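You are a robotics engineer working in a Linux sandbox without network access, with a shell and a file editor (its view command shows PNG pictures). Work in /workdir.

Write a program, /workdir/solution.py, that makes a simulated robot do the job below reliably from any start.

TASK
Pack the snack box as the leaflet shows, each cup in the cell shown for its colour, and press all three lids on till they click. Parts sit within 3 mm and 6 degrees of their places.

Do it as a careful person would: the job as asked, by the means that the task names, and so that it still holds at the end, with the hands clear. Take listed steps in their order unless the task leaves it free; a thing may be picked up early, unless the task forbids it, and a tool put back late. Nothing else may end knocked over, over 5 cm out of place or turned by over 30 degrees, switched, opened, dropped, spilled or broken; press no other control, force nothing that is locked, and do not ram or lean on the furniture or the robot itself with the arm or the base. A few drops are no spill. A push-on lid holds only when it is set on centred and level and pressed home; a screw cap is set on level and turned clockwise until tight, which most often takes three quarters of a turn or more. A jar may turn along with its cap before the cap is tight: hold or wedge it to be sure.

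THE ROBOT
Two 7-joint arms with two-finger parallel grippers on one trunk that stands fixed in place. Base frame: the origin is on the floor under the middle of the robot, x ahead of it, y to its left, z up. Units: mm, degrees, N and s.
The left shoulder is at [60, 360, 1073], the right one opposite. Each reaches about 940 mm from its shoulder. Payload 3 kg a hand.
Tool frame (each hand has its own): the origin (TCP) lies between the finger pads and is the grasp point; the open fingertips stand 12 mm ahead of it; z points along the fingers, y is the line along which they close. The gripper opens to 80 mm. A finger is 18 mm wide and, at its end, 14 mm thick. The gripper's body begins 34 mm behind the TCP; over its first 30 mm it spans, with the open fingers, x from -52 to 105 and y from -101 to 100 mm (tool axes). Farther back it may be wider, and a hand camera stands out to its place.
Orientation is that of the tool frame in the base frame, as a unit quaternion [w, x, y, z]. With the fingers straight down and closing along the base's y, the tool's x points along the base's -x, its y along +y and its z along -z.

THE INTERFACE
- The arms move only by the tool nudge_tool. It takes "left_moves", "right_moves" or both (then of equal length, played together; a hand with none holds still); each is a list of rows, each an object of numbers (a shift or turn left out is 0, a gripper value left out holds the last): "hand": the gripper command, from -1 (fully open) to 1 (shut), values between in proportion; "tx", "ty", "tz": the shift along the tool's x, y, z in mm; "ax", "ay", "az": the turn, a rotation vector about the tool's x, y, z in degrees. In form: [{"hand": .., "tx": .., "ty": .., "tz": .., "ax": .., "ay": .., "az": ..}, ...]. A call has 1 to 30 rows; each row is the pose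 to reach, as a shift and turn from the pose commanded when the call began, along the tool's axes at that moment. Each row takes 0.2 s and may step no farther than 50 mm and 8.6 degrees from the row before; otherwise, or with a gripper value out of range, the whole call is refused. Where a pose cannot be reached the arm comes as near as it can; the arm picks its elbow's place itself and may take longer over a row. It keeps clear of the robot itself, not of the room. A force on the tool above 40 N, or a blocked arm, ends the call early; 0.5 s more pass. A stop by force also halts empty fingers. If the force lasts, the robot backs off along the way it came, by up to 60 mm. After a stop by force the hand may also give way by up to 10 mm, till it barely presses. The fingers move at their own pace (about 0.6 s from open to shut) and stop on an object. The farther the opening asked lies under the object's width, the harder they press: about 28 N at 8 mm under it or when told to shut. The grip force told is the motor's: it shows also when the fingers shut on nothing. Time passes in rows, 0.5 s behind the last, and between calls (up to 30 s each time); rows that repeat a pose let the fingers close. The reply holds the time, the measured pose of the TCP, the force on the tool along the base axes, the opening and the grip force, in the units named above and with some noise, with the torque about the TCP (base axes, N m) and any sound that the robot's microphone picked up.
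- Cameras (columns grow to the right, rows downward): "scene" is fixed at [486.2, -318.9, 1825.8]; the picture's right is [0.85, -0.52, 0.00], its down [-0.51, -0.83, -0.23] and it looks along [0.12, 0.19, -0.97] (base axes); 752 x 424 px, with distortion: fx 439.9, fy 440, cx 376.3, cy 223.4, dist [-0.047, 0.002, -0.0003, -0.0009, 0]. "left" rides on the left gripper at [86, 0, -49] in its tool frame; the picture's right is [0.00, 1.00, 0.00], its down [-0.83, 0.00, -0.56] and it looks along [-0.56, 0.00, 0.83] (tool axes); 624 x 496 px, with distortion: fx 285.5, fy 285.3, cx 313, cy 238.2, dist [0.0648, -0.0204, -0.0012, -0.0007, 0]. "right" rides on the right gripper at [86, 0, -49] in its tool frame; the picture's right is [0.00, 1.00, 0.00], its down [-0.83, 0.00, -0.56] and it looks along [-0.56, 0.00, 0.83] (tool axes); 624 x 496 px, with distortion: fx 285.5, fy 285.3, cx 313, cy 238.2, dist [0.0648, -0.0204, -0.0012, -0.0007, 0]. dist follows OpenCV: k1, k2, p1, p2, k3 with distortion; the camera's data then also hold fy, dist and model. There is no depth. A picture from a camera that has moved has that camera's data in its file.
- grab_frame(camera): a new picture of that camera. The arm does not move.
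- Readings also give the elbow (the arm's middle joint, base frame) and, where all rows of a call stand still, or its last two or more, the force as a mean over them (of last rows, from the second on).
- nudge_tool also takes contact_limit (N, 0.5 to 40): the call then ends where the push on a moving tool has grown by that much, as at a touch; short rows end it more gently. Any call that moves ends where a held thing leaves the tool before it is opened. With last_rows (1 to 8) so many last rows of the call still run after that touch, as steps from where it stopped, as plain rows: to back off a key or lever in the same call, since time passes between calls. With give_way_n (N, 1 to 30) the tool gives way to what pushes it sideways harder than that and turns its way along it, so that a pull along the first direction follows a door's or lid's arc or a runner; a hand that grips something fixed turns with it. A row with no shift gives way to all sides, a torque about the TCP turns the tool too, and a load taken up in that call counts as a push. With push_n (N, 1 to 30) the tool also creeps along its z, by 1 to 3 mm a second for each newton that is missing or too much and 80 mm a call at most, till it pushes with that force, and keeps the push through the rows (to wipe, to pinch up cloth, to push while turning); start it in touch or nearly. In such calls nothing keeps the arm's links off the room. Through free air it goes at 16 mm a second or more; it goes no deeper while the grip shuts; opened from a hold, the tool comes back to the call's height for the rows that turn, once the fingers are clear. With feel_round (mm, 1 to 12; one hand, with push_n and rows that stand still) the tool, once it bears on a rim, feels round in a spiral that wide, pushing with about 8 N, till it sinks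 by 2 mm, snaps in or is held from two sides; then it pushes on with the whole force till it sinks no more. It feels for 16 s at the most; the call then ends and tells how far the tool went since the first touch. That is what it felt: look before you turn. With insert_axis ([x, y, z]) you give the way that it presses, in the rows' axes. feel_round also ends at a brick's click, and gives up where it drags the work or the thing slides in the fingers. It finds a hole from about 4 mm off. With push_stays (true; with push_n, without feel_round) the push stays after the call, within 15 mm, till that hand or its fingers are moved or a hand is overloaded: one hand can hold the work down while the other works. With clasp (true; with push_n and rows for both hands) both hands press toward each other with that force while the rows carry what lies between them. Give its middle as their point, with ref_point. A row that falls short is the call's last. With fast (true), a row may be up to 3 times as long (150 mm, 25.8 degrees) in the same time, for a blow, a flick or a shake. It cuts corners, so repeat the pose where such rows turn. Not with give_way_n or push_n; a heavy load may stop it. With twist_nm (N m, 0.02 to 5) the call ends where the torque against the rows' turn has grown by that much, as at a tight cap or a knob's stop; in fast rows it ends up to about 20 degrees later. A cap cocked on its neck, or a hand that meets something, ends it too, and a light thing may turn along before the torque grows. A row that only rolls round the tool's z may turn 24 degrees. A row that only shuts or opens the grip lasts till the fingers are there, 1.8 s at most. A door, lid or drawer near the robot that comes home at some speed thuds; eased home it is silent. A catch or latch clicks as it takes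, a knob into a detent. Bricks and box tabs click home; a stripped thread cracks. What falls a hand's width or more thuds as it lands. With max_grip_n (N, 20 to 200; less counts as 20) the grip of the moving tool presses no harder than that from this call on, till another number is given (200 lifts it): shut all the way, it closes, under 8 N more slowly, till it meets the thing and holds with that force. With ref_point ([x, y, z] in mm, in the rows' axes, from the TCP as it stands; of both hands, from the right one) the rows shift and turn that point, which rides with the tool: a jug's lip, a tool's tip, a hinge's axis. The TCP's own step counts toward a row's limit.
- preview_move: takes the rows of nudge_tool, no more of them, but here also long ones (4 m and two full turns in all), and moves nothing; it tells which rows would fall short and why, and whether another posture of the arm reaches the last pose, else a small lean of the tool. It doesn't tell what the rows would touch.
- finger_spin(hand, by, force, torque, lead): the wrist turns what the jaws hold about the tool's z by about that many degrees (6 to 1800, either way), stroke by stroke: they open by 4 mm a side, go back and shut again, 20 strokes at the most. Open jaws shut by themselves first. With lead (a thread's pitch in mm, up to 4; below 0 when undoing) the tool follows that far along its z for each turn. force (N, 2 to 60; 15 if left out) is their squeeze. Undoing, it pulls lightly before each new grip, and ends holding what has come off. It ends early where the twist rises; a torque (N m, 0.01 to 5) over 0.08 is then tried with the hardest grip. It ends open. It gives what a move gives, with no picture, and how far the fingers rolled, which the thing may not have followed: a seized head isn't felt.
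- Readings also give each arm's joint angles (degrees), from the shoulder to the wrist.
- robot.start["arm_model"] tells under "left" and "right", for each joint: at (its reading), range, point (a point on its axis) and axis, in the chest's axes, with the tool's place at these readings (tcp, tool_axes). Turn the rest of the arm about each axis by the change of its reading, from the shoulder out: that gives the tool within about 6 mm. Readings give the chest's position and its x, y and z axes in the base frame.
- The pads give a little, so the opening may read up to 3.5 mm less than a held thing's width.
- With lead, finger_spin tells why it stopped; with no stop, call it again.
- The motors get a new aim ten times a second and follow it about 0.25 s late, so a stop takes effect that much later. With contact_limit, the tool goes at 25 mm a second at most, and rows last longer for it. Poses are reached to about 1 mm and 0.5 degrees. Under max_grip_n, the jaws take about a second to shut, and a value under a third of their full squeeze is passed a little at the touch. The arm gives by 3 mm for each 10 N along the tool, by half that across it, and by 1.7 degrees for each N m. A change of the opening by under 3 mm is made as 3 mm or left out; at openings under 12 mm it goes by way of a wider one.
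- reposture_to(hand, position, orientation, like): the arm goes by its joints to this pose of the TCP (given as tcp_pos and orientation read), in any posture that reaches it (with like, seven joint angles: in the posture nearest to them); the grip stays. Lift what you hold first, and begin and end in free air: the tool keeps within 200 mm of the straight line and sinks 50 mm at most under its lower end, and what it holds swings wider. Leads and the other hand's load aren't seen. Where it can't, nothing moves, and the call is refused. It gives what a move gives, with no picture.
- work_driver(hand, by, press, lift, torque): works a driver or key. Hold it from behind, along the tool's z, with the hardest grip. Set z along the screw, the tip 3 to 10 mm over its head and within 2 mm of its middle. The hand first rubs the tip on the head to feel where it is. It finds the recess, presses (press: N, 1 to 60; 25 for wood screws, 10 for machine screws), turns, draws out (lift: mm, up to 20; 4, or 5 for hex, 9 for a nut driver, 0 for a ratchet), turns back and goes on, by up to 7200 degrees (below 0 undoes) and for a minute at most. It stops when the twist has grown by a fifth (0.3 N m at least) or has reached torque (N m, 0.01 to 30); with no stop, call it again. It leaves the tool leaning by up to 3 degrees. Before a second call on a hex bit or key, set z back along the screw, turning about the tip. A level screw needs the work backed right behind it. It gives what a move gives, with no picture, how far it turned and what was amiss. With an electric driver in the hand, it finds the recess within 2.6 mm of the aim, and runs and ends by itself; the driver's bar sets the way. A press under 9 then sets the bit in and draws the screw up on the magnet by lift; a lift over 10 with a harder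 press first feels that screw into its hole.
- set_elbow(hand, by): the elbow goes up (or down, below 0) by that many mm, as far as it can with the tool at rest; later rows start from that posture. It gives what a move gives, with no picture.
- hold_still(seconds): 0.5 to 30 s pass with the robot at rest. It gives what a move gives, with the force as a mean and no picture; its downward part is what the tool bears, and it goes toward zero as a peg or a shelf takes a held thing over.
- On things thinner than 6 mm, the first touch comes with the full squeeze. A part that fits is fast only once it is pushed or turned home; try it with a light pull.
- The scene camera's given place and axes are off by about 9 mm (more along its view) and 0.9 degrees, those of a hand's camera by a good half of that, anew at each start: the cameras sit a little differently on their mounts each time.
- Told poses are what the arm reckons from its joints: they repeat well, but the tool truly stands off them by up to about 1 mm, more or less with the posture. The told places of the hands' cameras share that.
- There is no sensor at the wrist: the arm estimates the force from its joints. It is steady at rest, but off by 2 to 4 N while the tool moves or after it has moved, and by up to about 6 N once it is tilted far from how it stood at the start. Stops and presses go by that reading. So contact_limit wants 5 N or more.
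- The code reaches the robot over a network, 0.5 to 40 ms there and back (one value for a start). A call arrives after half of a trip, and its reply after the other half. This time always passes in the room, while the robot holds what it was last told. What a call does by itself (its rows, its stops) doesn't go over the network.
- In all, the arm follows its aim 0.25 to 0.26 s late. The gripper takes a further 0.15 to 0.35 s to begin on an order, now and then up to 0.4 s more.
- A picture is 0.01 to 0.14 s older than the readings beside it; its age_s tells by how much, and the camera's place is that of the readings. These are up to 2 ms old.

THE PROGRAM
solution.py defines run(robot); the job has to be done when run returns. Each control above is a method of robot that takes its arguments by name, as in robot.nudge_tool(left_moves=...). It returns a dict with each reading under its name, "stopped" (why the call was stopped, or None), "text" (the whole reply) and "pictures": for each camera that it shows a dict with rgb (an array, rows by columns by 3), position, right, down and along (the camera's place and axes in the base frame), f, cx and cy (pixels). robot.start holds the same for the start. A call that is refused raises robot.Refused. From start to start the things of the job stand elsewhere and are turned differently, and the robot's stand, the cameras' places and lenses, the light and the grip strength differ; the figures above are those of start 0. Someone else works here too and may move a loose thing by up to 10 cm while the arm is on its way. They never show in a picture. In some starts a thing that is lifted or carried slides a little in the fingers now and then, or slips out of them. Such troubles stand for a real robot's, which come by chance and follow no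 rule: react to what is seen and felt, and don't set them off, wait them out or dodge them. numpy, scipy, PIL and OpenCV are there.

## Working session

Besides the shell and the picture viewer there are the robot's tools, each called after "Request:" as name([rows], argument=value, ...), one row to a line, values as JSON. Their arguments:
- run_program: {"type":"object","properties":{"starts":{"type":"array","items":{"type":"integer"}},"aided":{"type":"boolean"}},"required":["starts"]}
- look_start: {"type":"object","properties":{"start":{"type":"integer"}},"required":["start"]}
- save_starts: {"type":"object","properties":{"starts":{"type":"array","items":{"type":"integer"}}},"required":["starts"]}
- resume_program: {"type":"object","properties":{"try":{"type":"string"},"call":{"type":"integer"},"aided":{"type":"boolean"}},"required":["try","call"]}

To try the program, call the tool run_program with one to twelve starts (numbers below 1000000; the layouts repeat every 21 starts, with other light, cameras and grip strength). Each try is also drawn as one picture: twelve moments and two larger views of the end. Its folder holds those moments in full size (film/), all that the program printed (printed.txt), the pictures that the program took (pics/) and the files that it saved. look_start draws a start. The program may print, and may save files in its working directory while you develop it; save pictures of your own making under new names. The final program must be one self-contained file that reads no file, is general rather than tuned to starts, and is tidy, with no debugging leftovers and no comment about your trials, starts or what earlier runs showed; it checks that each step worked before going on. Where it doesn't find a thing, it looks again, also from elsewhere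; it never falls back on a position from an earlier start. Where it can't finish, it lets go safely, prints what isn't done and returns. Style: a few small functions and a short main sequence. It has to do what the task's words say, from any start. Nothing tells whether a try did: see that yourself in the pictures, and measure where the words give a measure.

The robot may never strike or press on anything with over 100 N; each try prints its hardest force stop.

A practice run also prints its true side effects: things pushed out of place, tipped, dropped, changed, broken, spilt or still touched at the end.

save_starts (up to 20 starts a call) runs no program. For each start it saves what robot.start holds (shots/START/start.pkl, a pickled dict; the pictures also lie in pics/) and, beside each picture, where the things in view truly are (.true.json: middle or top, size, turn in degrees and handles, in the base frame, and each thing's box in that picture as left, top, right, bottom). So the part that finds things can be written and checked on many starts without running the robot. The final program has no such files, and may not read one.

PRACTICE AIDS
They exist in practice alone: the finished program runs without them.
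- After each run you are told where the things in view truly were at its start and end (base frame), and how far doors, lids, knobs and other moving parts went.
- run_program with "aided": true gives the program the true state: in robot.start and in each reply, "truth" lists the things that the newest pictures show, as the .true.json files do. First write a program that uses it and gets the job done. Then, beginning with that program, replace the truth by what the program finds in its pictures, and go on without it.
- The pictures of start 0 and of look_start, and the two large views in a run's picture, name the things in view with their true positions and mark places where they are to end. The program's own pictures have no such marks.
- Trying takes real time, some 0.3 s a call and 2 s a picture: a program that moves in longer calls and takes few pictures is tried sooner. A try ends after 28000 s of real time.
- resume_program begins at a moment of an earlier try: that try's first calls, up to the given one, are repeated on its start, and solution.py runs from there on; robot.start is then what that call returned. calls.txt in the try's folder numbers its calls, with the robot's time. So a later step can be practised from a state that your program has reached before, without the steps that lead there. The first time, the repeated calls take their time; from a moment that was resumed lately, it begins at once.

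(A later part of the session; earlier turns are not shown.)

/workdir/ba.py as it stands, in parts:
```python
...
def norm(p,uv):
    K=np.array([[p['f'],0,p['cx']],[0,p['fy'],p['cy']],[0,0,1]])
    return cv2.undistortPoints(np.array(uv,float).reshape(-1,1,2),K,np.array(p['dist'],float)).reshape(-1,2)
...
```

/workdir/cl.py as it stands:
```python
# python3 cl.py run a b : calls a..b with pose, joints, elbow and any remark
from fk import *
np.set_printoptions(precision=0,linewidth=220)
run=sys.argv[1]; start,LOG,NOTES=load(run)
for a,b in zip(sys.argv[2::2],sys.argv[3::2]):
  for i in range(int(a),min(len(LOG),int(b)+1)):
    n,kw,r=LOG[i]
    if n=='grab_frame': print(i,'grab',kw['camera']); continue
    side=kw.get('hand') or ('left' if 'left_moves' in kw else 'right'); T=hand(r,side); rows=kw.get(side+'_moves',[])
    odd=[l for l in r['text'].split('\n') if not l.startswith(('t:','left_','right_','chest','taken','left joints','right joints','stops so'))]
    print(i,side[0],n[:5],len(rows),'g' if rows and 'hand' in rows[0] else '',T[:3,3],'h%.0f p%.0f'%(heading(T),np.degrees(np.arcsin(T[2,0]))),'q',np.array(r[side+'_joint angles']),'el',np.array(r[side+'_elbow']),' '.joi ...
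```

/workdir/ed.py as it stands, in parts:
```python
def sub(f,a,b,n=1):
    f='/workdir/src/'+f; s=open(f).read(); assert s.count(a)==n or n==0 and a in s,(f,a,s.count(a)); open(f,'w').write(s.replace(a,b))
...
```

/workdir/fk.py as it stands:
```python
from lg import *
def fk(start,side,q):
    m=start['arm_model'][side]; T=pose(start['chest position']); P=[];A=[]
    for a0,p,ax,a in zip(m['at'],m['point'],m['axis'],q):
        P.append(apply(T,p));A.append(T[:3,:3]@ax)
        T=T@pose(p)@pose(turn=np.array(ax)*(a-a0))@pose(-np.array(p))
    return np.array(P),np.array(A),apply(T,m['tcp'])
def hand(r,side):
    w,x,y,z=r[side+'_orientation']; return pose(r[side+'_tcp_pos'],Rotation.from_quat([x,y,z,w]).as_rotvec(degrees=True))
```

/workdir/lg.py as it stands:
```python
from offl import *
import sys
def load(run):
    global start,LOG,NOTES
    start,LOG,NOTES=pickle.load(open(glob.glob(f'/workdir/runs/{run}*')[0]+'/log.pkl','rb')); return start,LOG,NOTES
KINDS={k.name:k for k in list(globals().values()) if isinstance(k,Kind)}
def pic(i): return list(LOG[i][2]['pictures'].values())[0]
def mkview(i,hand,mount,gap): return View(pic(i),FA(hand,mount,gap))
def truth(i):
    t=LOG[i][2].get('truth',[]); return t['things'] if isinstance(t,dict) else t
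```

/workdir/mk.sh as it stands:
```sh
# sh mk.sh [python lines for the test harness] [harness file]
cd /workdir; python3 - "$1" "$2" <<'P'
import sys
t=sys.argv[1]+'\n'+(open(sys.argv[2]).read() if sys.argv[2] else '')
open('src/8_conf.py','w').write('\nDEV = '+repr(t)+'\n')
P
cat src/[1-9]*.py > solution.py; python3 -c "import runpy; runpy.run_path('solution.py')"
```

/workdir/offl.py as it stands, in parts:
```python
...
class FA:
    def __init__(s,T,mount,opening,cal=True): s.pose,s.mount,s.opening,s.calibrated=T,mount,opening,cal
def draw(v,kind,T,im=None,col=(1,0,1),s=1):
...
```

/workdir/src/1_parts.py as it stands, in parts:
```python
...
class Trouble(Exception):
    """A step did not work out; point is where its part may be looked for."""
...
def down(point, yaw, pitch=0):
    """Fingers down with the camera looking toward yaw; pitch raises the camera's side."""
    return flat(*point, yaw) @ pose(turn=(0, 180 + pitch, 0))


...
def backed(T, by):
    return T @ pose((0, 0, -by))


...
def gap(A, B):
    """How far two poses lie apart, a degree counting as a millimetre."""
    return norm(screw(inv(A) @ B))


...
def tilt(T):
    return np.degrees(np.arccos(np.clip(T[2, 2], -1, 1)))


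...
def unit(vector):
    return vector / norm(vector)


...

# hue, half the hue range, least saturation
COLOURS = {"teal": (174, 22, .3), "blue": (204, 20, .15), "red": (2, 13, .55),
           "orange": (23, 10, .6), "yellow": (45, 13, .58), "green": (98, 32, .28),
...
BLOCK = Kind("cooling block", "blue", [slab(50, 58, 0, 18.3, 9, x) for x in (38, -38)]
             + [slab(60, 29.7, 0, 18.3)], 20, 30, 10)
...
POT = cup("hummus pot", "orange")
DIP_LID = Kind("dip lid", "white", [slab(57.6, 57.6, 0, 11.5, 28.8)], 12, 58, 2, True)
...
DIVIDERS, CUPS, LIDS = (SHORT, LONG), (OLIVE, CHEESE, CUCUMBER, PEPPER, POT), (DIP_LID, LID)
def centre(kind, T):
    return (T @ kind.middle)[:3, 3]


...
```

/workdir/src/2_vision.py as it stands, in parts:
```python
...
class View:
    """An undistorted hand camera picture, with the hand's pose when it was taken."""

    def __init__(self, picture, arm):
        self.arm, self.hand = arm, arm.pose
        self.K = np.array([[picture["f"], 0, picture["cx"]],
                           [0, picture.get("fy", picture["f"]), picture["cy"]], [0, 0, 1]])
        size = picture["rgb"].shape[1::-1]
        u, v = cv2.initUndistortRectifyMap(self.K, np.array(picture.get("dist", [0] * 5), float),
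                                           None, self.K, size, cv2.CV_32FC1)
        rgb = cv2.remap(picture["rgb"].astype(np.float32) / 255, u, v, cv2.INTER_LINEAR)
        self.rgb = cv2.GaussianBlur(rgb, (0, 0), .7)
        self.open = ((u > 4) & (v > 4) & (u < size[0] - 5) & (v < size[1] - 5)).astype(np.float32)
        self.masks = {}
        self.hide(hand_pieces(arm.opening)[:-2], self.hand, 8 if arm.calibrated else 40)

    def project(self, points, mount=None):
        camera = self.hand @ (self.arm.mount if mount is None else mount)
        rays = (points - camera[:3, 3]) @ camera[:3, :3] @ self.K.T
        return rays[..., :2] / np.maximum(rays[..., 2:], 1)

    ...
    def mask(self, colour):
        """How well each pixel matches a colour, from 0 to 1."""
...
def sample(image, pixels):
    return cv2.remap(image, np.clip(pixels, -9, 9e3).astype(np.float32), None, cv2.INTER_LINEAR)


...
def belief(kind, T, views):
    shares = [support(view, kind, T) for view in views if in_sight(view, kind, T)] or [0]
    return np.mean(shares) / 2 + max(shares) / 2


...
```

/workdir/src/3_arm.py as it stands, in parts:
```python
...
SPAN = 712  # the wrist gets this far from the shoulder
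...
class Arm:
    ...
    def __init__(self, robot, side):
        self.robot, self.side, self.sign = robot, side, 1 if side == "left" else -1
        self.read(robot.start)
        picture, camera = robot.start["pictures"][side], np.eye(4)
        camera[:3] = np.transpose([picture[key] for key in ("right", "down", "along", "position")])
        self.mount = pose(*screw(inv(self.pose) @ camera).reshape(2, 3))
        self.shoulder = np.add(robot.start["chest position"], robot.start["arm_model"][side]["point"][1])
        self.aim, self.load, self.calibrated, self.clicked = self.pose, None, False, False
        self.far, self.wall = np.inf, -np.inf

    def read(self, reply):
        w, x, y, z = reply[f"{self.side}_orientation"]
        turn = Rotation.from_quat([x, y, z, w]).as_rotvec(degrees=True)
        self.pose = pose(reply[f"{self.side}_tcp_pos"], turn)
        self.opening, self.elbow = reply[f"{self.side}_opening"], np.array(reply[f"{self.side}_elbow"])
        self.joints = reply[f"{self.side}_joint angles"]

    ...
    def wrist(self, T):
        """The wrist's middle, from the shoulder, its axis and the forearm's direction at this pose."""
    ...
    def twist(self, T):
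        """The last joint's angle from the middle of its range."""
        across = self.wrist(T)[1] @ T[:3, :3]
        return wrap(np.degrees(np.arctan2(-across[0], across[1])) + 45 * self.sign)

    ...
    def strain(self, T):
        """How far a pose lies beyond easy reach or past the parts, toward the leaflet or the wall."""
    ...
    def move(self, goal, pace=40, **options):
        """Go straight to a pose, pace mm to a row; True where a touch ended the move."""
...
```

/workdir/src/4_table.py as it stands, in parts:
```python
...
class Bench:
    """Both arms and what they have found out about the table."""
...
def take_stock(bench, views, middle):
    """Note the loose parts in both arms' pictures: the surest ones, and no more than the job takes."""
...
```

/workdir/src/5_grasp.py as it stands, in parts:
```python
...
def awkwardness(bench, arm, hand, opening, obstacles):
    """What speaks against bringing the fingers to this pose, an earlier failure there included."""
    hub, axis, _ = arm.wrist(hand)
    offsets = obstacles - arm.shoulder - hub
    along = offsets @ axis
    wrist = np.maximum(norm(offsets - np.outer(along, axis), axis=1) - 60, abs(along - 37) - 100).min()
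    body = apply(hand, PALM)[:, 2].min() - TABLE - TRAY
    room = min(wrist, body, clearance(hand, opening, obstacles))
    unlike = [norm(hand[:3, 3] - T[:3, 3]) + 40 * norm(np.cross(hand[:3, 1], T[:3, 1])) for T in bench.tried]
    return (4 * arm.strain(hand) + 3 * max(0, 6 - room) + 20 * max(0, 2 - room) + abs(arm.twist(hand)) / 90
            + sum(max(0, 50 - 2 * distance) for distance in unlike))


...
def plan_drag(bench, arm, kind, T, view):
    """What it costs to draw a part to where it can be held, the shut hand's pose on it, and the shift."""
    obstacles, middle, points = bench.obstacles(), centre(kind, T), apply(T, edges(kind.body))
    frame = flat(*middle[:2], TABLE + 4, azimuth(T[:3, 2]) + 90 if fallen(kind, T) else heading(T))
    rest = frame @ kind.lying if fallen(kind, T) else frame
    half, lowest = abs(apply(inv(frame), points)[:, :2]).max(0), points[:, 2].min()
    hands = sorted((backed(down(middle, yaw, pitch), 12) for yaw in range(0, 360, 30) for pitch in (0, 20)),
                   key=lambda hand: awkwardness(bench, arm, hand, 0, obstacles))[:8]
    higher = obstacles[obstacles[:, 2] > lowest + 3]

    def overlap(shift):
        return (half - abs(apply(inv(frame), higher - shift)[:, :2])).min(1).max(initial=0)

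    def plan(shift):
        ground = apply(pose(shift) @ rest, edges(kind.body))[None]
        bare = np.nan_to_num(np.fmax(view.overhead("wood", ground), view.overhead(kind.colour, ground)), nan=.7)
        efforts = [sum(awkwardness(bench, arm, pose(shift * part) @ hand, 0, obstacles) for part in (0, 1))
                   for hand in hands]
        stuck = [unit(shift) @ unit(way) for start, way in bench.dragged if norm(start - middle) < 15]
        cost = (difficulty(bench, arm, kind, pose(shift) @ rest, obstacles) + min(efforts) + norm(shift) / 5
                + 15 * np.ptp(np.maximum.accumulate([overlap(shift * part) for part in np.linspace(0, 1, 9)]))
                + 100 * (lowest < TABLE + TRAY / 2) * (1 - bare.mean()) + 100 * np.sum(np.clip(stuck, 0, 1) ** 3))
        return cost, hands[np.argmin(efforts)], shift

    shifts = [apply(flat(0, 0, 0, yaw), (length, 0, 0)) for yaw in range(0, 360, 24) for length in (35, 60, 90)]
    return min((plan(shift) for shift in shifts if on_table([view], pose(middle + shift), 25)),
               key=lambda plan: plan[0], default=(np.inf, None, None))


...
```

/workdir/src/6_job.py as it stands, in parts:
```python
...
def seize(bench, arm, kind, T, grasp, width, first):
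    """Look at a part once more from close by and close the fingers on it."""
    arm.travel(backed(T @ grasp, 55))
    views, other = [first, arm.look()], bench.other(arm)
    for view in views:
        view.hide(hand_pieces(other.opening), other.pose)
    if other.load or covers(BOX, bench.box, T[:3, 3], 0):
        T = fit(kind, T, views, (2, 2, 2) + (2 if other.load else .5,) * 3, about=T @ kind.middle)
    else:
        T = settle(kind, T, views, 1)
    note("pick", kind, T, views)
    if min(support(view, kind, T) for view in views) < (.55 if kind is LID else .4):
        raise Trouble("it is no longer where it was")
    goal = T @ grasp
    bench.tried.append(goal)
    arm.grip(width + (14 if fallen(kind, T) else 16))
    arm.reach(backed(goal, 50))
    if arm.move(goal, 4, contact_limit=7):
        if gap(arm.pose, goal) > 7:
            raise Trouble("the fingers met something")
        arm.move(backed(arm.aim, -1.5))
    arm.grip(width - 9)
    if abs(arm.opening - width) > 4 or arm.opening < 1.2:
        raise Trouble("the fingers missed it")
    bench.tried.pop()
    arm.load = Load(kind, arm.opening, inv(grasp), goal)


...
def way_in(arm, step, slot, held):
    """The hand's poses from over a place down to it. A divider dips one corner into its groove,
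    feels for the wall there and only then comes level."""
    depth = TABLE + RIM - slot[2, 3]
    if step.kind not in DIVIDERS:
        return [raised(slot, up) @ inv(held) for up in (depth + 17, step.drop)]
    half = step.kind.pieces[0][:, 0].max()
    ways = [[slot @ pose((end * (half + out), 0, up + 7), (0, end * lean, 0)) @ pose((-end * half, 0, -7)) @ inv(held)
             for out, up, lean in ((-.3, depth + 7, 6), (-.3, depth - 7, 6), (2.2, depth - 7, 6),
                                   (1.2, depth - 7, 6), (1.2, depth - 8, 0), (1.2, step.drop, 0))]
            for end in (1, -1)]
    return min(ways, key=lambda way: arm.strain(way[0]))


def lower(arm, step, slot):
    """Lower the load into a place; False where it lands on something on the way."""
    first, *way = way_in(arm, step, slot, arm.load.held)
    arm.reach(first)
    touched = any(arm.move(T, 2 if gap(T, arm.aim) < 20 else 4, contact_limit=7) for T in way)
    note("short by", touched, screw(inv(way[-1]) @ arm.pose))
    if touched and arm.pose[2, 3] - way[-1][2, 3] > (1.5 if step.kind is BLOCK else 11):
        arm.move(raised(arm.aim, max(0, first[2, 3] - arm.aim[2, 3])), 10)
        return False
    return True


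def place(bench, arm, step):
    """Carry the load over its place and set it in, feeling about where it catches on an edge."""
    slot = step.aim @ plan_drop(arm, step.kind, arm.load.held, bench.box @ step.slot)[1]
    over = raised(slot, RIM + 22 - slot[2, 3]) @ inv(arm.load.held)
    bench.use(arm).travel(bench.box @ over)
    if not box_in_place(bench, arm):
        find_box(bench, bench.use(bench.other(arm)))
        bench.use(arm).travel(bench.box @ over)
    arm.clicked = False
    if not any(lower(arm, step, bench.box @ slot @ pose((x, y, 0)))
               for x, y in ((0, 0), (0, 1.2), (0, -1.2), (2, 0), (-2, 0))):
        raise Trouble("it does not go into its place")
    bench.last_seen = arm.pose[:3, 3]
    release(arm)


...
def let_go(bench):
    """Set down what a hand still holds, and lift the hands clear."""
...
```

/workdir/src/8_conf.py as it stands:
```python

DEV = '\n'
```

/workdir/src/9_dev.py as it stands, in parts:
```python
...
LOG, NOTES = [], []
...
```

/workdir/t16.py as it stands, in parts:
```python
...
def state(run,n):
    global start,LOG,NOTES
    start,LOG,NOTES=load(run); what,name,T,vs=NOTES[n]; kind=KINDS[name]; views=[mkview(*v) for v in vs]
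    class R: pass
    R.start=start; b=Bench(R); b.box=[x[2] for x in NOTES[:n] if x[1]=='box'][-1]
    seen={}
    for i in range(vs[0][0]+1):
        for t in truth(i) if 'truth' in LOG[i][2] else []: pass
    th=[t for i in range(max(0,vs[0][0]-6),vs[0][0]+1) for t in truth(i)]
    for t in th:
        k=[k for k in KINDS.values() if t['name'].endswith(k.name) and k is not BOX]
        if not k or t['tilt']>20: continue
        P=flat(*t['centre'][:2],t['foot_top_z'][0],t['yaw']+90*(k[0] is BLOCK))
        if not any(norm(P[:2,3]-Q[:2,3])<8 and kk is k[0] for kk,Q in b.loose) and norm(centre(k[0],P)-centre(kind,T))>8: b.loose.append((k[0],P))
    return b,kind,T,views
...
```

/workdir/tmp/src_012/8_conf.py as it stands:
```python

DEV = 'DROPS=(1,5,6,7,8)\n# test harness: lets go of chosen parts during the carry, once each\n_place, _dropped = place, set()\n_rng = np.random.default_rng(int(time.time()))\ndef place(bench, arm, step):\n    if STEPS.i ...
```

```bash
cd /workdir; cat > t24.py <<'E'
from fk import *
import os
np.set_printoptions(precision=2)
for run in sorted(os.listdir('runs')):
    if not run.startswith(('016','017_start24','017_start27','017_start30','017_start32','010')): continue
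    s,L,N=load(run); line=run[:3]+run[9:].ljust(3)
    for side,c in (('left',0),('right',1)):
        mount=[n for n in N if n[0]=='calib' and L[n[3][0][0]][1]['camera']==side][0][3][0][2]
        I=[i for i in range(3,40) if L[i][0]=='grab_frame' and L[i][1]['camera']==side][:3]; W=[];P=[]
        for i in I:
            j=max(j for j in range(i) if side+'_orientation' in L[j][2]); v=mkview(i,hand(L[j][2],side),mount,80)
            W.append(np.median(v.rgb[v.mask('wood')>.9],0))
            for t in truth(i):
                if t['name'].endswith('dip lid' if c else 'cooling block'):
                    px=v.project(np.array([[np.add(t['centre'],(0,0,6 if c else 9))]],float))
                    if sample(v.open,px)[0,0]>.9: P.append(sample(v.rgb,px)[0,0])
        W=np.median(W,0); P=np.array(P).reshape(-1,3); w=W/W[1]; q=np.median(P/P[:,1:2],0)
        line+=f" wood {w[[0,2]]} {'lid' if c else 'block'} {q[[0,2]]} ratio {(q/w)[[0,2]]}"
    print(line)
E
python3 t24.py 2>&1 | grep -v Warn
```

```text
0100   wood [1.28 0.69] block [0.79 1.13] ratio [0.62 1.64] wood [1.28 0.67] lid [1.03 0.93] ratio [0.81 1.38]
01012  wood [1.28 0.66] block [0.78 1.11] ratio [0.61 1.67] wood [1.25 0.67] lid [0.98 0.94] ratio [0.79 1.4 ]
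01013  wood [1.31 0.72] block [0.79 1.15] ratio [0.6  1.61] wood [1.36 0.69] lid [1.08 0.96] ratio [0.79 1.4 ]
01015  wood [1.35 0.68] block [0.8  1.14] ratio [0.6  1.68] wood [1.35 0.67] lid [1.05 0.94] ratio [0.78 1.39]
01017  wood [1.27 0.66] block [0.79 1.1 ] ratio [0.62 1.65] wood [1.29 0.67] lid [1.02 0.93] ratio [0.79 1.39]
01018  wood [1.27 0.68] block [0.77 1.14] ratio [0.61 1.66] wood [1.24 0.67] lid [0.99 0.95] ratio [0.8  1.41]
0103   wood [1.27 0.67] block [0.79 1.11] ratio [0.62 1.65] wood [1.3  0.68] lid [1.04 0.94] ratio [0.8  1.39]
0104   wood [1.23 0.72] block [0.76 1.17] ratio [0.62 1.62] wood [1.25 0.71] lid [1.01 0.98] ratio [0.81 1.38]
0106   wood [1.2 0.7] block [0.75 1.14] ratio [0.63 1.63] wood [1.34 0.67] lid [1.05 0.93] ratio [0.79 1.39]
0107   wood [1.32 0.64] block [0.8  1.08] ratio [0.6  1.69] wood [1.4  0.61] lid [1.09 0.86] ratio [0.78 1.41]
0108   wood [1.3  0.72] block [0.8  1.17] ratio [0.62 1.63] wood [1.23 0.76] lid [0.98 1.04] ratio [0.79 1.37]
0109   wood [1.28 0.7 ] block [0.79 1.15] ratio [0.61 1.65] wood [1.33 0.69] lid [1.05 0.96] ratio [0.79 1.39]
01621  wood [1.29 0.68] block [0.8  1.11] ratio [0.62 1.64] wood [1.26 0.7 ] lid [1.01 0.96] ratio [0.8  1.37]
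01622  wood [1.23 0.72] block [0.76 1.16] ratio [0.62 1.61] wood [1.26 0.7 ] lid [1.02 0.96] ratio [0.81 1.38]
01623  wood [1.3  0.67] block [0.78 1.13] ratio [0.6  1.67] wood [1.32 0.66] lid [1.06 0.92] ratio [0.8  1.38]
01625  wood [1.23 0.74] block [0.74 1.21] ratio [0.6  1.63] wood [1.3  0.71] lid [1.03 0.98] ratio [0.79 1.38]
01626  wood [1.33 0.66] block [0.81 1.1 ] ratio [0.61 1.65] wood [1.34 0.67] lid [1.   0.97] ratio [0.75 1.46]
01628  wood [1.27 0.7 ] block [0.79 1.15] ratio [0.62 1.65] wood [1.42 0.65] lid [1.12 0.9 ] ratio [0.79 1.39]
01629  wood [1.26 0.69] block [0.78 1.14] ratio [0.61 1.65] wood [1.26 0.68] lid [1.   0.96] ratio [0.8  1.41]
01631  wood [1.24 0.69] block [0.77 1.13] ratio [0.62 1.64] wood [1.36 0.65] lid [1.08 0.91] ratio [0.8 1.4]
01634  wood [1.28 0.71] block [0.78 1.16] ratio [0.61 1.63] wood [1.3  0.72] lid [1.02 1.  ] ratio [0.79 1.39]
01636  wood [1.31 0.68] block [0.79 1.12] ratio [0.61 1.65] wood [1.26 0.7 ] lid [0.99 0.97] ratio [0.79 1.39]
01638  wood [1.21 0.73] block [0.74 1.2 ] ratio [0.61 1.63] wood [1.28 0.73] lid [1.01 1.01] ratio [0.79 1.38]
01639  wood [1.36 0.65] block [0.83 1.09] ratio [0.61 1.68] wood [1.41 0.63] lid [1.11 0.9 ] ratio [0.78 1.42]
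01724  wood [1.33 0.67] block [0.85 1.07] ratio [0.64 1.58] wood [1.34 0.67] lid [1.07 0.94] ratio [0.8  1.41]
01727  wood [1.24 0.69] block [0.8 1.1] ratio [0.64 1.6 ] wood [1.31 0.65] lid [1.04 0.91] ratio [0.79 1.39]
01730  wood [1.33 0.68] block [0.79 1.12] ratio [0.6  1.64] wood [1.33 0.66] lid [1.05 0.91] ratio [0.79 1.39]
01732  wood [1.26 0.71] block [0.76 1.17] ratio [0.6  1.64] wood [1.3  0.66] lid [1.03 0.91] ratio [0.79 1.39]
```

```bash
cd /workdir; python3 t22.py 017 | cut -c1-300; W=0 python3 cl.py 017_start24 98 112 | cut -c1-55; python3 - <<'E'
from fk import *
s,L,N=load('017_start24')
print([(t['name'],t['centre'],t['yaw'],t['tilt']) for t in truth(98) if 'short' in t['name'] or t['name']=='snack box'])
for i in range(99,112): print(i,L[i][2]['right_contact_force'],L[i][2]['right_ft_torque'],L[i][2]['right_opening'],L[i][2]['t'])
E
ls runs/017_start24/film
```

```text
017_start23 olive cup[234] [ 1.1 -0.9 -0.4] t3/0; dip lid[383] [-1.2 -0.4  0.4] t5/0
017_start24 short divider[98] [-2.1  1.3 12. ] t4/0
017_start25 
017_start27 
017_start28 short divider[91] [-0.4 -0.1  3.7] t0/0; cooling block[221] [-1.  -0.1  6.5] t0/0; dip lid[438] [-4.7 -0.1  5.4] t2/0
017_start30 olive cup[236] [ 0.1 -0.  -1.7] t1/0; dip lid[441] [-0.  -1.5 -0.5] t3/0
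017_start31 
017_start32 long divider[212] [-1.6 -0.6  0.3] t0/0; dip lid[401] [ 1.   1.9 -0.3] t2/0; box lid[440] [-0.1  0.9 -2.6] t0/1
017_start38 
017_start39 dip lid[410] [ 0.6 -1.4  0.2] t2/0
98 grab right
99 r nudge 2  [637.  64. 851.] h91 p16 q [ 37.  51.   4
100 r nudge 9  [637.  64. 837.] h91 p16 q [ 37.  52.   
101 r nudge 3  [638.  66. 837.] h91 p16 q [ 37.  53.   
102 r nudge 2  [638.  66. 837.] h91 p16 q [ 37.  53.   
103 r nudge 6  [637.  61. 829.] h91 p10 q [ 34.  50.   
104 r nudge 12  [637.  62. 801.] h91 p10 q [ 34.  53.  
105 r nudge 6  [637.  61. 852.] h91 p10 q [ 33.  48.   
106 r nudge 2  [636.  64. 852.] h91 p16 q [ 36.  50.   
107 r nudge 9  [636.  65. 840.] h91 p16 q [ 36.  52.   
108 r nudge 3  [636.  66. 837.] h91 p16 q [ 37.  53.   
109 r nudge 2  [636.  65. 836.] h92 p16 q [ 36.  52.   
110 r nudge 6  [636.  62. 831.] h91 p10 q [ 34.  50.   
111 r nudge 12  [636.  61. 830.] h91 p10 q [ 33.  50.  
112 r nudge 4  [636.  60. 851.] h91 p10 q [ 33.  48.   
[('snack box', [604.0, 60.0, 767.0], -179.0, 0), ('short divider', [571.0, 58.0, 768.0], 91.0, 0), ('short divider', [637.0, 61.0, 828.0], 91.0, 4)]
99 [-0.9, 0.2, 0.4] [-0.08, -0.11, 0.09] 2.1 162.9
100 [-0.4, -0.3, 0.0] [-0.01, 0.02, 0.04] 2.1 165.2
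101 [-0.4, -0.3, -0.4] [-0.05, 0.02, 0.04] 2.1 166.3
102 [-0.3, -0.3, -0.5] [-0.05, 0.03, 0.04] 2.1 167.3
103 [-1.3, 1.1, -0.6] [-0.13, -0.12, 0.09] 2.1 169.0
104 [-0.9, 0.7, 0.1] [-0.16, -0.08, 0.07] 2.1 171.4
105 [-0.7, -1.0, -1.8] [0.04, -0.13, 0.05] 2.1 173.1
106 [-0.8, 0.3, -1.2] [-0.08, -0.12, 0.05] 2.1 174.0
107 [0.0, 1.7, 5.1] [-0.22, -0.11, 0.15] 2.1 176.4
108 [-1.2, 2.3, 5.4] [-0.24, -0.08, 0.19] 2.1 177.5
109 [-0.1, 2.5, 4.2] [-0.25, 0.05, 0.15] 2.1 178.4
110 [-0.5, 3.3, 6.3] [-0.55, 0.04, 0.13] 2.1 180.1
111 [0.1, 0.6, -1.6] [-0.07, 0.01, 0.13] 2.1 181.2
00_0s.png
01_26s.png
02_53s.png
03_78s.png
04_112s.png
05_142s.png
06_171s.png
07_216s.png
08_268s.png
09_338s.png
10_422s.png
11_518s.png
```

```bash
cd /workdir; python3 t20.py >/dev/null 2>&1; python3 - <<'E'
import pickle,numpy as np
from fk import *
R=pickle.load(open('/workdir/tmp/q.pkl','rb'))
for r in sorted(R,key=lambda r:-r[3])[:4]: print(r[:2],np.round(r[2:]).astype(int))
s,L,N=load('017_start28')
class Q: start=s
b=Bench(Q)
for i in range(466,477):
    if L[i][0]=='nudge_tool' and 'right_moves' in L[i][1]:
        T=hand(L[i][2],'right'); P,A,_=fk(s,'right',L[i][2]['right_joint angles']); print(i,T[:3,3],round(tilt(T)),round(norm(b.right.wrist(T)[0])),round(norm(P[4]-b.right.shoulder)),L[i][2]['right_joint angles'])
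print(L[474][2]['text'][-420:])
E
grep -E "\] grasp" runs/017_start28/printed.txt | tail -5
```

```text
('016_start26', 394) [ 719  719   31    2    7   20   90    5   28   -8   33 -176]
('016_start26', 395) [ 719  719   31    2    7   20   90    5   28   -8   33 -175]
('010_start15', 332) [719 719  76   0   7  31  74  -3  28   3  78 -39]
('010_start15', 333) [719 719  74   0   7  31  77  -4  25   4  78 -38]
467 [ 925.7 -476.1  867.8] 156 712 713 [-11.0, 71.1, 8.9, 42.3, -16.8, 44.1, -162.3]
469 [ 926.9 -456.6  836.8] 140 711 708 [3.9, 73.2, -15.5, 46.8, -25.6, 36.8, -111.5]
470 [ 926.1 -456.9  798.9] 140 715 714 [3.2, 79.5, -15.9, 40.8, -25.6, 36.6, -110.4]
472 [ 926.3 -456.8  799.2] 140 715 714 [3.2, 79.5, -15.9, 40.8, -25.6, 36.6, -110.3]
473 [ 926.  -456.1  793.5] 135 714 711 [5.7, 79.5, -20.7, 44.0, -29.0, 32.7, -103.6]
474 [ 924.7 -479.6  758.1] 135 720 719 [1.6, 93.7, -25.7, 23.5, -18.3, 37.6, -109.8]
475 [ 924.9 -479.3  758.3] 135 720 719 [1.7, 93.7, -25.7, 23.5, -18.3, 37.6, -109.8]
476 [ 924.9 -479.3  758.3] 135 720 719 [1.7, 93.7, -25.7, 23.5, -18.3, 37.6, -109.8]
ight_gripper_force: 0.0
right_joint angles: [1.6, 93.7, -25.7, 23.5, -18.3, 37.6, -109.8]
right_elbow: [371.1, -387.1, 979.1]
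right hand out of reach, approached as far as the arm can: row 11 (row 11: the arm is stretched; short by 4.0 mm and 0.0 degrees)
right joints allow a turn about the tool's z of: [240.0, -100.0]
chest position: [0.1, -0.0, 1073.1]
chest axes: [[1.0, 0.0, 0.0], [0.0, 1.0, 0.0], [0.0, 0.0, 1.0]]
[408] grasp 40 0 1
[428] grasp 180 40 44
[457] grasp 180 40 36
[469] grasp 130 40 176
[491] grasp 130 40 271
```

```bash
cd /workdir; cat > tmp/e.py <<'E'
from ed import *
# white balance
sub('2_vision.py','''        self.rgb = cv2.GaussianBlur(rgb, (0, 0), .7)
''','''        self.rgb, self.masks = cv2.GaussianBlur(rgb, (0, 0), .7), {}
        if arm.balance is None:
            wood = np.median(self.rgb[self.mask("wood") > .5], axis=0)
            arm.balance = np.clip(np.nan_to_num(WOOD * wood[1] / wood, nan=1), .85, 1.15).astype(np.float32)
        self.rgb, self.masks = self.rgb * arm.balance, {}
''')
sub('2_vision.py','''        self.masks = {}
        self.hide''','''        self.hide''')
sub('2_vision.py','''"""An undistorted hand camera picture, with the hand's pose when it was taken."""''',
'''"""A hand camera picture, undistorted and white-balanced on the table, with the hand's pose for it."""''')
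sub('1_parts.py','''# hue, half''','''WOOD = np.array([1.28, 1, .7])  # the table's red, green and blue in white light

# hue, half''')
sub('1_parts.py','"blue": (204, 20, .15)','"blue": (200, 27, .125)')
sub('3_arm.py','self.far, self.wall = np.inf, -np.inf','self.far, self.wall, self.balance = np.inf, -np.inf, None')
# slides
sub('6_job.py','(1.5 if step.kind is BLOCK else 11)','(1.5 if step.kind is BLOCK else 20)')
sub('6_job.py','for up in (depth + 17, step.drop)]','for up in (depth + 20, step.drop)]')
sub('6_job.py','((-.3, depth + 7, 6),','((-.3, depth + 15, 6),')
sub('6_job.py','RIM + 22 - slot[2, 3]','RIM + 25 - slot[2, 3]')
sub('6_job.py','arm.move(T, 2 if gap(T, arm.aim) < 20 else 4,','arm.move(T, 2 if gap(T, arm.aim) < 24 else 4,')
sub('6_job.py','''    if arm.move(goal, 4, contact_limit=7):
        if gap(arm.pose, goal) > 7:
            raise Trouble("the fingers met something")
        arm.move(backed(arm.aim, -1.5))
''','''    touched = arm.move(goal, 4, contact_limit=7)
    if gap(arm.pose, goal) > 7:
        raise Trouble("the fingers did not get round it")
    if touched:
        arm.move(backed(arm.aim, -1.5))
''')
sub('5_grasp.py','''    return (4 * arm.strain(hand) + 3 * max(0, 6 - room) + 20 * max(0, 2 - room) + abs(arm.twist(hand)) / 90
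            + sum(max(0, 50 - 2 * distance) for distance in unlike))
''','''    return (4 * arm.strain(hand) + 15 * max(0, norm(hub) - SPAN - 8) + abs(arm.twist(hand)) / 90
            + 3 * max(0, 6 - room) + 20 * max(0, 2 - room) + sum(max(0, 50 - 2 * distance) for distance in unlike))
''')
sub('5_grasp.py','''    hands = sorted((backed(down(middle, yaw, pitch), 12) for yaw in range(0, 360, 30) for pitch in (0, 20)),
                   key=lambda hand: awkwardness(bench, arm, hand, 0, obstacles))[:8]
''','''    spots = [middle] + [middle + 20 * unit((arm.shoulder - middle) * (1, 1, 0))] * (kind is DIP_LID)
    hands = sorted((backed(down(*way), 12) for way in product(spots, range(0, 360, 30), (0, 20, 35))),
                   key=lambda hand: awkwardness(bench, arm, hand, 0, obstacles) + abs(180 - tilt(hand)) / 5)[:8]
''')
E
PYTHONPATH=. python3 tmp/e.py; python3 - <<'E'
s=open('/workdir/offl.py').read().replace("=T,mount,opening,cal","=T,mount,opening,cal; s.balance=None")
open('/workdir/offl.py','w').write(s)
s=open('/workdir/lg.py').read().replace("def mkview(i,hand,mount,gap): return View(pic(i),FA(hand,mount,gap))","""BAL={}
def mkview(i,hand,mount,gap):
    side=LOG[i][1]['camera']; key=(id(LOG),side)
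    if key not in BAL:
        a=FA(hand,mount,gap); View(pic(next(j for j,l in enumerate(LOG) if l[0]=='grab_frame' and l[1]['camera']==side)),a); BAL[key]=a.balance
    a=FA(hand,mount,gap); a.balance=BAL[key]; return View(pic(i),a)""").replace("    global start,LOG,NOTES\n","    global start,LOG,NOTES\n    BAL.clear()\n")
open('/workdir/lg.py','w').write(s)
E
sh mk.sh; cat > t25.py <<'E'
# offline: stock-taking on the logged survey pictures
from fk import *
import os,offl,lg
from multiprocessing import Pool
offl.note=lambda *a:0
def one(run):
    s,L,N=load(run)
    class Q: start=s
    b=Bench(Q); b.box=N[0][2]; views={}
    for arm in b.arms:
        side=arm.side; mount=[n for n in N if n[0]=='calib' and L[n[3][0][0]][1]['camera']==side][-1][3][0][2]
        I=[i for i in range(N[0][3][0][0]+1,40) if L[i][0]=='grab_frame' and L[i][1]['camera']==side][:4]
        views[arm]=[mkview(i,hand(L[max(j for j in range(i) if side+'_orientation' in L[j][2])][2],side),mount,80) for i in I]
    take_stock(b,views,b.box[:2,3])
    th=[t for vs in views.values() for v in vs for t in truth(getattr(v,'i',0))]
    th=[t for i in range(30) for t in truth(i)]
    err=[min([norm(t['centre']-centre(k,T)) for t in th if t['name'].endswith(k.name)]) for k,T in b.loose]
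    bel=[belief(k,T,views[b.left if T[1,3]>b.box[1,3] else b.right]) for k,T in b.loose]
    return f"{run} {len(b.loose)} err {max(err):.1f} belief {min(bel):.2f} {b.loose[np.argmin(bel)][0].name} bal {[np.round(x,2).tolist() for x in map(lambda a:a.astype(float)[[0,2]],lg.BAL.values())]}"
runs=[r for r in sorted(os.listdir('runs')) if r.startswith(tuple(sys.argv[1:]))]
with Pool(4) as p: print('\n'.join(p.map(one,runs)))
E
nproc; python3 t25.py 016 017_start24 017_start27 017_start30 017_start32; python3 t16.py 017_start28:97
```

```text
2
016_start21 15 err 7.4 belief 0.81 cucumber cup bal [[0.98, 1.02], [1.03, 0.99]]
016_start22 15 err 2.3 belief 0.97 short divider bal [[1.04, 0.97], [1.03, 0.99]]
016_start23 15 err 3.3 belief 0.97 short divider bal [[0.97, 1.03], [0.97, 1.05]]
016_start25 15 err 2.0 belief 0.96 short divider bal [[1.03, 0.93], [0.99, 0.98]]
016_start26 15 err 2.9 belief 0.96 box lid bal [[0.95, 1.05], [0.97, 1.03]]
016_start28 15 err 3.4 belief 0.94 short divider bal [[1.0, 1.0], [0.94, 1.03]]
016_start29 15 err 2.8 belief 0.96 box lid bal [[1.0, 0.98], [1.02, 1.02]]
016_start31 15 err 3.4 belief 0.97 short divider bal [[1.0, 1.0], [0.97, 1.04]]
016_start34 15 err 3.0 belief 0.97 short divider bal [[1.0, 0.97], [1.0, 0.96]]
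016_start36 15 err 1.8 belief 0.96 short divider bal [[0.97, 1.01], [1.03, 0.99]]
016_start38 15 err 2.3 belief 0.97 olive cup bal [[1.04, 0.93], [1.01, 0.95]]
016_start39 15 err 3.1 belief 0.97 short divider bal [[0.94, 1.07], [0.9, 1.09]]
017_start24 15 err 2.1 belief 0.92 short divider bal [[0.92, 1.06], [0.96, 1.05]]
017_start27 15 err 2.1 belief 0.87 short divider bal [[1.02, 1.02], [0.98, 1.07]]
017_start30 15 err 3.7 belief 0.94 short divider bal [[0.97, 1.02], [0.97, 1.05]]
017_start32 15 err 1.4 belief 0.96 long divider bal [[1.02, 0.96], [1.0, 1.05]]
017_start28:97 dip lid (950.7,-483.4,738.2) y1.7 t0.0 difficulty 850
   handover inf [850, 967, 1028]
   0.7 s
  drag 172 [-72.8 -52.9   0. ] (924.0,-480.7,754.0) y180.0 t145.0 3.6 s
```

```bash
cd /workdir; cat >> drop.txt <<'E'
_pack = pack
def pack(bench, step):
    try:
        _pack(bench, step)
    except Lost as e:
        print("TEST gave up:", step.kind.name, e)
        let_go(bench)
        if step.kind in DIVIDERS + (BLOCK,) or step.kind is POT: raise
E
sed -i 's/^_rng = .*/_rng = np.random.default_rng()\nDROPS = [n for n in DROPS if _rng.random() < globals().get("P", 1)]/' drop.txt; sh mk.sh "DROPS=range(2,15); P=.6" drop.txt
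```

```text
(no output)
```

Request:
run_program(starts=[33,35,37,40,42,43], aided=true)

```text
start 33: the program ran to its end; ended at 971 s after 604 calls; force stops 0; side effects: none; picture: runs/018_start33/film.png
truly, at the start (base frame, mm): snack box middle [518.0, 10.0, 767.0], turned 111.0 degrees; cooling block middle [421.0, 396.0, 758.0], turned -90.0 degrees; cooling block middle [421.0, 308.0, 758.0], turned -90.0 degrees; cooling block middle [421.0, 220.0, 758.0], turned -90.0 degrees; short divider middle [410.0, -195.0, 772.0], turned 0.0 degrees; short divider middle [410.0, -235.0, 772.0], turned 0.0 degrees; long divider middle [450.0, -155.0, 762.0], turned 0.0 degrees; pepper cup middle [461.0, -399.0, 770.0], turned -55.0 degrees; cucumber cup middle [364.0, -288.0, 770.0], turned -85.0 degrees; cheese cup middle [528.0, -213.0, 770.0], turned -70.0 degrees; olive cup middle [357.0, -395.0, 770.0], turned -28.0 degrees; hummus pot middle [527.0, -307.0, 770.0], turned 167.0 degrees; hummus pot middle [540.0, -380.0, 770.0], turned -90.0 degrees; dip lid middle [663.0, -297.0, 754.0], turned -12.0 degrees; dip lid middle [646.0, -398.0, 753.0], turned -101.0 degrees; snack box lid middle [593.0, 307.0, 778.0], turned -90.0 degrees
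truly, at the end (base frame, mm): snack box middle [524.0, 11.0, 767.0], turned 112.0 degrees; cooling block middle [549.0, -49.0, 754.0], turned -68.0 degrees; cooling block middle [524.0, 13.0, 754.0], turned -68.0 degrees; cooling block middle [499.0, 74.0, 754.0], turned -68.0 degrees; short divider middle [537.0, -19.0, 768.0], turned 22.0 degrees; short divider middle [512.0, 42.0, 768.0], turned 22.0 degrees; long divider middle [525.0, 11.0, 778.0], turned 112.0 degrees; pepper cup middle [469.0, 60.0, 786.0], turned -27.0 degrees; cucumber cup middle [579.0, -37.0, 786.0], turned -68.0 degrees; cheese cup middle [518.0, -63.0, 786.0], turned 174.0 degrees; olive cup middle [531.0, 86.0, 786.0], turned 30.0 degrees; hummus pot middle [555.0, 24.0, 786.0], turned 168.0 degrees; hummus pot middle [493.0, 0.0, 786.0], turned -70.0 degrees; dip lid middle [555.0, 23.0, 806.0], turned 7.0 degrees; dip lid middle [493.0, 0.0, 805.0], turned 16.0 degrees; snack box lid middle [524.0, 11.0, 815.0], turned -68.0 degrees

start 35: the program ran to its end; ended at 996 s after 600 calls; force stops 0; side effects: none; picture: runs/018_start35/film.png
truly, at the start (base frame, mm): snack box middle [672.0, 52.0, 767.0], turned -72.0 degrees; cooling block middle [624.0, 447.0, 758.0], turned -96.0 degrees; cooling block middle [612.0, 370.0, 758.0], turned -99.0 degrees; cooling block middle [599.0, 283.0, 758.0], turned -99.0 degrees; short divider middle [612.0, -151.0, 772.0], turned -2.0 degrees; short divider middle [611.0, -191.0, 772.0], turned -2.0 degrees; long divider middle [654.0, -113.0, 762.0], turned -2.0 degrees; pepper cup middle [741.0, -177.0, 770.0], turned 38.0 degrees; cucumber cup middle [571.0, -252.0, 770.0], turned -92.0 degrees;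 cheese cup middle [655.0, -255.0, 770.0], turned -92.0 degrees; olive cup middle [581.0, -354.0, 770.0], turned -108.0 degrees; hummus pot middle [739.0, -258.0, 770.0], turned -92.0 degrees; hummus pot middle [689.0, -338.0, 770.0], turned 180.0 degrees; dip lid middle [826.0, -261.0, 754.0], turned -92.0 degrees; dip lid middle [836.0, -347.0, 754.0], turned -118.0 degrees; snack box lid middle [782.0, 344.0, 778.0], turned -99.0 degrees
truly, at the end (base frame, mm): snack box middle [655.0, 49.0, 767.0], turned -72.0 degrees; cooling block middle [675.0, -13.0, 754.0], turned -72.0 degrees; cooling block middle [655.0, 49.0, 754.0], turned 108.0 degrees; cooling block middle [634.0, 110.0, 754.0], turned -72.0 degrees; short divider middle [665.0, 17.0, 768.0], turned 18.0 degrees; short divider middle [645.0, 80.0, 768.0], turned 18.0 degrees; long divider middle [655.0, 49.0, 778.0], turned 108.0 degrees; pepper cup middle [603.0, 102.0, 786.0], turned 39.0 degrees; cucumber cup middle [707.0, -3.0, 786.0], turned -119.0 degrees; cheese cup middle [644.0, -25.0, 786.0], turned -86.0 degrees; olive cup middle [666.0, 123.0, 786.0], turned -95.0 degrees; hummus pot middle [687.0, 60.0, 786.0], turned -79.0 degrees; hummus pot middle [624.0, 38.0, 786.0], turned -167.0 degrees; dip lid middle [687.0, 60.0, 806.0], turned -79.0 degrees; dip lid middle [624.0, 38.0, 805.0], turned -111.0 degrees; snack box lid middle [655.0, 49.0, 815.0], turned -72.0 degrees

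start 37: the program ran to its end; ended at 1102 s after 663 calls; force stops 0; side effects: none; picture: runs/018_start37/film.png
truly, at the start (base frame, mm): snack box middle [636.0, 24.0, 767.0], turned 168.0 degrees; cooling block middle [573.0, 424.0, 758.0], turned 154.0 degrees; cooling block middle [565.0, 314.0, 758.0], turned -93.0 degrees; cooling block middle [515.0, 205.0, 758.0], turned -126.0 degrees; short divider middle [536.0, -211.0, 772.0], turned 3.0 degrees; short divider middle [538.0, -251.0, 772.0], turned 3.0 degrees; long divider middle [575.0, -169.0, 762.0], turned 3.0 degrees; pepper cup middle [591.0, -394.0, 770.0], turned -87.0 degrees; cucumber cup middle [503.0, -315.0, 770.0], turned -87.0 degrees; cheese cup middle [652.0, -311.0, 770.0], turned -1.0 degrees; olive cup middle [507.0, -398.0, 770.0], turned -87.0 degrees; hummus pot middle [664.0, -230.0, 770.0], turned 14.0 degrees; hummus pot middle [675.0, -390.0, 770.0], turned -87.0 degrees; dip lid middle [758.0, -303.0, 754.0], turned -87.0 degrees; dip lid middle [762.0, -386.0, 754.0], turned -87.0 degrees; snack box lid middle [737.0, 306.0, 778.0], turned -93.0 degrees
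truly, at the end (base frame, mm): snack box middle [637.0, 24.0, 767.0], turned 168.0 degrees; cooling block middle [702.0, 10.0, 754.0], turned -12.0 degrees; cooling block middle [638.0, 27.0, 754.0], turned 168.0 degrees; cooling block middle [572.0, 38.0, 754.0], turned 168.0 degrees; short divider middle [670.0, 17.0, 768.0], turned 78.0 degrees; short divider middle [605.0, 30.0, 768.0], turned 78.0 degrees; long divider middle [638.0, 24.0, 778.0], turned -12.0 degrees; pepper cup middle [566.0, 6.0, 786.0], turned -96.0 degrees; cucumber cup middle [709.0, 43.0, 786.0], turned -111.0 degrees; cheese cup middle [696.0, -23.0, 786.0], turned -39.0 degrees; olive cup middle [580.0, 70.0, 786.0], turned -114.0 degrees; hummus pot middle [631.0, -8.0, 786.0], turned -87.0 degrees; dip lid middle [644.0, 57.0, 805.0], turned -103.0 degrees; dip lid middle [631.0, -8.0, 805.0], turned -92.0 degrees; snack box lid middle [638.0, 23.0, 815.0], turned -12.0 degrees; snack box cup board middle [630.0, -287.0, 749.0], turned -87.0 degrees

start 40: the program ran to its end; ended at 890 s after 482 calls; force stops 0; side effects: none; picture: runs/018_start40/film.png
truly, at the start (base frame, mm): snack box middle [811.0, 60.0, 767.0], turned -97.0 degrees; cooling block middle [667.0, 430.0, 758.0], turned -92.0 degrees; cooling block middle [664.0, 342.0, 758.0], turned -92.0 degrees; cooling block middle [641.0, 239.0, 758.0], turned -77.0 degrees; short divider middle [660.0, -145.0, 772.0], turned 0.0 degrees; short divider middle [660.0, -185.0, 772.0], turned 0.0 degrees; long divider middle [700.0, -105.0, 762.0], turned 0.0 degrees; pepper cup middle [706.0, -330.0, 770.0], turned -90.0 degrees; cucumber cup middle [622.0, -247.0, 770.0], turned -90.0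 degrees; cheese cup middle [706.0, -247.0, 770.0], turned -90.0 degrees; olive cup middle [570.0, -346.0, 767.0], turned 19.0 degrees; hummus pot middle [790.0, -247.0, 770.0], turned -90.0 degrees; hummus pot middle [790.0, -330.0, 770.0], turned -90.0 degrees; dip lid middle [918.0, -245.0, 753.0], turned 66.0 degrees; dip lid middle [899.0, -335.0, 754.0], turned 70.0 degrees; snack box lid middle [836.0, 336.0, 778.0], turned -92.0 degrees
truly, at the end (base frame, mm): snack box middle [644.0, 50.0, 767.0], turned -97.0 degrees; cooling block middle [637.0, -16.0, 754.0], turned -97.0 degrees; cooling block middle [644.0, 51.0, 754.0], turned -97.0 degrees; cooling block middle [652.0, 116.0, 754.0], turned -97.0 degrees; short divider middle [640.0, 17.0, 768.0], turned -7.0 degrees; short divider middle [649.0, 83.0, 768.0], turned -6.0 degrees; long divider middle [716.0, -74.0, 741.0], turned 2.0 degrees; pepper cup middle [705.0, -332.0, 770.0], turned -89.0 degrees; cucumber cup middle [621.0, -249.0, 770.0], turned -90.0 degrees; cheese cup middle [705.0, -249.0, 770.0], turned -90.0 degrees; olive cup middle [561.0, -347.0, 766.0], turned 16.0 degrees; hummus pot middle [789.0, -248.0, 770.0], turned -90.0 degrees; hummus pot middle [789.0, -331.0, 770.0], turned -89.0 degrees; dip lid middle [917.0, -245.0, 753.0], turned 67.0 degrees; dip lid middle [901.0, -341.0, 753.0], turned 70.0 degrees; snack box lid middle [836.0, 336.0, 778.0], turned -92.0 degrees

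start 42: the program ran to its end; ended at 1122 s after 682 calls; force stops 0; side effects: none; picture: runs/018_start42/film.png
truly, at the start (base frame, mm): snack box middle [687.0, -24.0, 767.0], turned 174.0 degrees; cooling block middle [591.0, 369.0, 758.0], turned -136.0 degrees; cooling block middle [619.0, 245.0, 758.0], turned -99.0 degrees; cooling block middle [606.0, 158.0, 758.0], turned -99.0 degrees; short divider middle [630.0, -246.0, 772.0], turned -1.0 degrees; short divider middle [630.0, -286.0, 772.0], turned -1.0 degrees; long divider middle [671.0, -206.0, 762.0], turned -1.0 degrees; pepper cup middle [685.0, -453.0, 770.0], turned 17.0 degrees; cucumber cup middle [544.0, -344.0, 768.0], turned -172.0 degrees; cheese cup middle [675.0, -348.0, 770.0], turned -91.0 degrees; olive cup middle [590.0, -430.0, 770.0], turned -91.0 degrees; hummus pot middle [768.0, -333.0, 770.0], turned -94.0 degrees; hummus pot middle [758.0, -432.0, 770.0], turned -91.0 degrees; dip lid middle [847.0, -350.0, 754.0], turned -91.0 degrees; dip lid middle [846.0, -433.0, 754.0], turned -91.0 degrees; snack box lid middle [789.0, 218.0, 778.0], turned -99.0 degrees
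truly, at the end (base frame, mm): snack box middle [665.0, 6.0, 767.0], turned 174.0 degrees; cooling block middle [731.0, 0.0, 754.0], turned 174.0 degrees; cooling block middle [666.0, 7.0, 754.0], turned 174.0 degrees; cooling block middle [599.0, 14.0, 754.0], turned 174.0 degrees; short divider middle [698.0, 3.0, 768.0], turned 84.0 degrees; short divider middle [632.0, 10.0, 768.0], turned 84.0 degrees; long divider middle [665.0, 7.0, 778.0], turned -6.0 degrees; pepper cup middle [596.0, -20.0, 786.0], turned 18.0 degrees; cucumber cup middle [735.0, 33.0, 786.0], turned 143.0 degrees; cheese cup middle [727.0, -34.0, 786.0], turned -145.0 degrees; olive cup middle [603.0, 46.0, 786.0], turned 47.0 degrees; hummus pot middle [669.0, 39.0, 786.0], turned -104.0 degrees; hummus pot middle [662.0, -27.0, 786.0], turned -92.0 degrees; dip lid middle [669.0, 39.0, 805.0], turned -135.0 degrees; dip lid middle [662.0, -27.0, 805.0], turned -102.0 degrees; snack box lid middle [665.0, 6.0, 815.0], turned -6.0 degrees

start 43: the program ran to its end; ended at 1229 s after 715 calls; force stops 1, the hardest at 40 N; side effects: none; picture: runs/018_start43/film.png
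truly, at the start (base frame, mm): snack box middle [661.0, 1.0, 767.0], turned 8.0 degrees; cooling block middle [565.0, 359.0, 758.0], turned -75.0 degrees; cooling block middle [564.0, 247.0, 758.0], turned -90.0 degrees; cooling block middle [564.0, 159.0, 758.0], turned -90.0 degrees; short divider middle [560.0, -245.0, 772.0], turned 0.0 degrees; short divider middle [560.0, -285.0, 772.0], turned 0.0 degrees; long divider middle [600.0, -205.0, 762.0], turned 0.0 degrees; pepper cup middle [613.0, -451.0, 770.0], turned -40.0 degrees; cucumber cup middle [522.0, -347.0, 770.0], turned -90.0 degrees; cheese cup middle [606.0, -347.0, 770.0], turned -90.0 degrees; olive cup middle [508.0, -437.0, 770.0], turned -25.0 degrees; hummus pot middle [678.0, -330.0, 770.0], turned -6.0 degrees; hummus pot middle [690.0, -430.0, 770.0], turned -90.0 degrees; dip lid middle [865.0, -340.0, 746.0], turned -58.0 degrees; dip lid middle [778.0, -430.0, 754.0], turned -90.0 degrees; snack box lid middle [736.0, 248.0, 778.0], turned -90.0 degrees
truly, at the end (base frame, mm): snack box middle [662.0, 1.0, 767.0], turned 8.0 degrees; cooling block middle [598.0, -7.0, 754.0], turned -172.0 degrees; cooling block middle [663.0, 2.0, 754.0], turned -172.0 degrees; cooling block middle [728.0, 12.0, 754.0], turned -172.0 degrees; short divider middle [630.0, -3.0, 768.0], turned 98.0 degrees; short divider middle [695.0, 6.0, 768.0], turned 98.0 degrees; long divider middle [663.0, 2.0, 778.0], turned -172.0 degrees; pepper cup middle [723.0, 44.0, 786.0], turned -26.0 degrees; cucumber cup middle [602.0, -42.0, 786.0], turned -67.0 degrees; cheese cup middle [592.0, 26.0, 786.0], turned -86.0 degrees; olive cup middle [733.0, -23.0, 786.0], turned 24.0 degrees; hummus pot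 middle [668.0, -32.0, 786.0], turned -2.0 degrees; hummus pot middle [658.0, 33.0, 786.0], turned -47.0 degrees; dip lid middle [658.0, 33.0, 805.0], turned -165.0 degrees; dip lid middle [668.0, -32.0, 806.0], turned -76.0 degrees; snack box lid middle [663.0, 1.0, 815.0], turned 8.0 degrees
```

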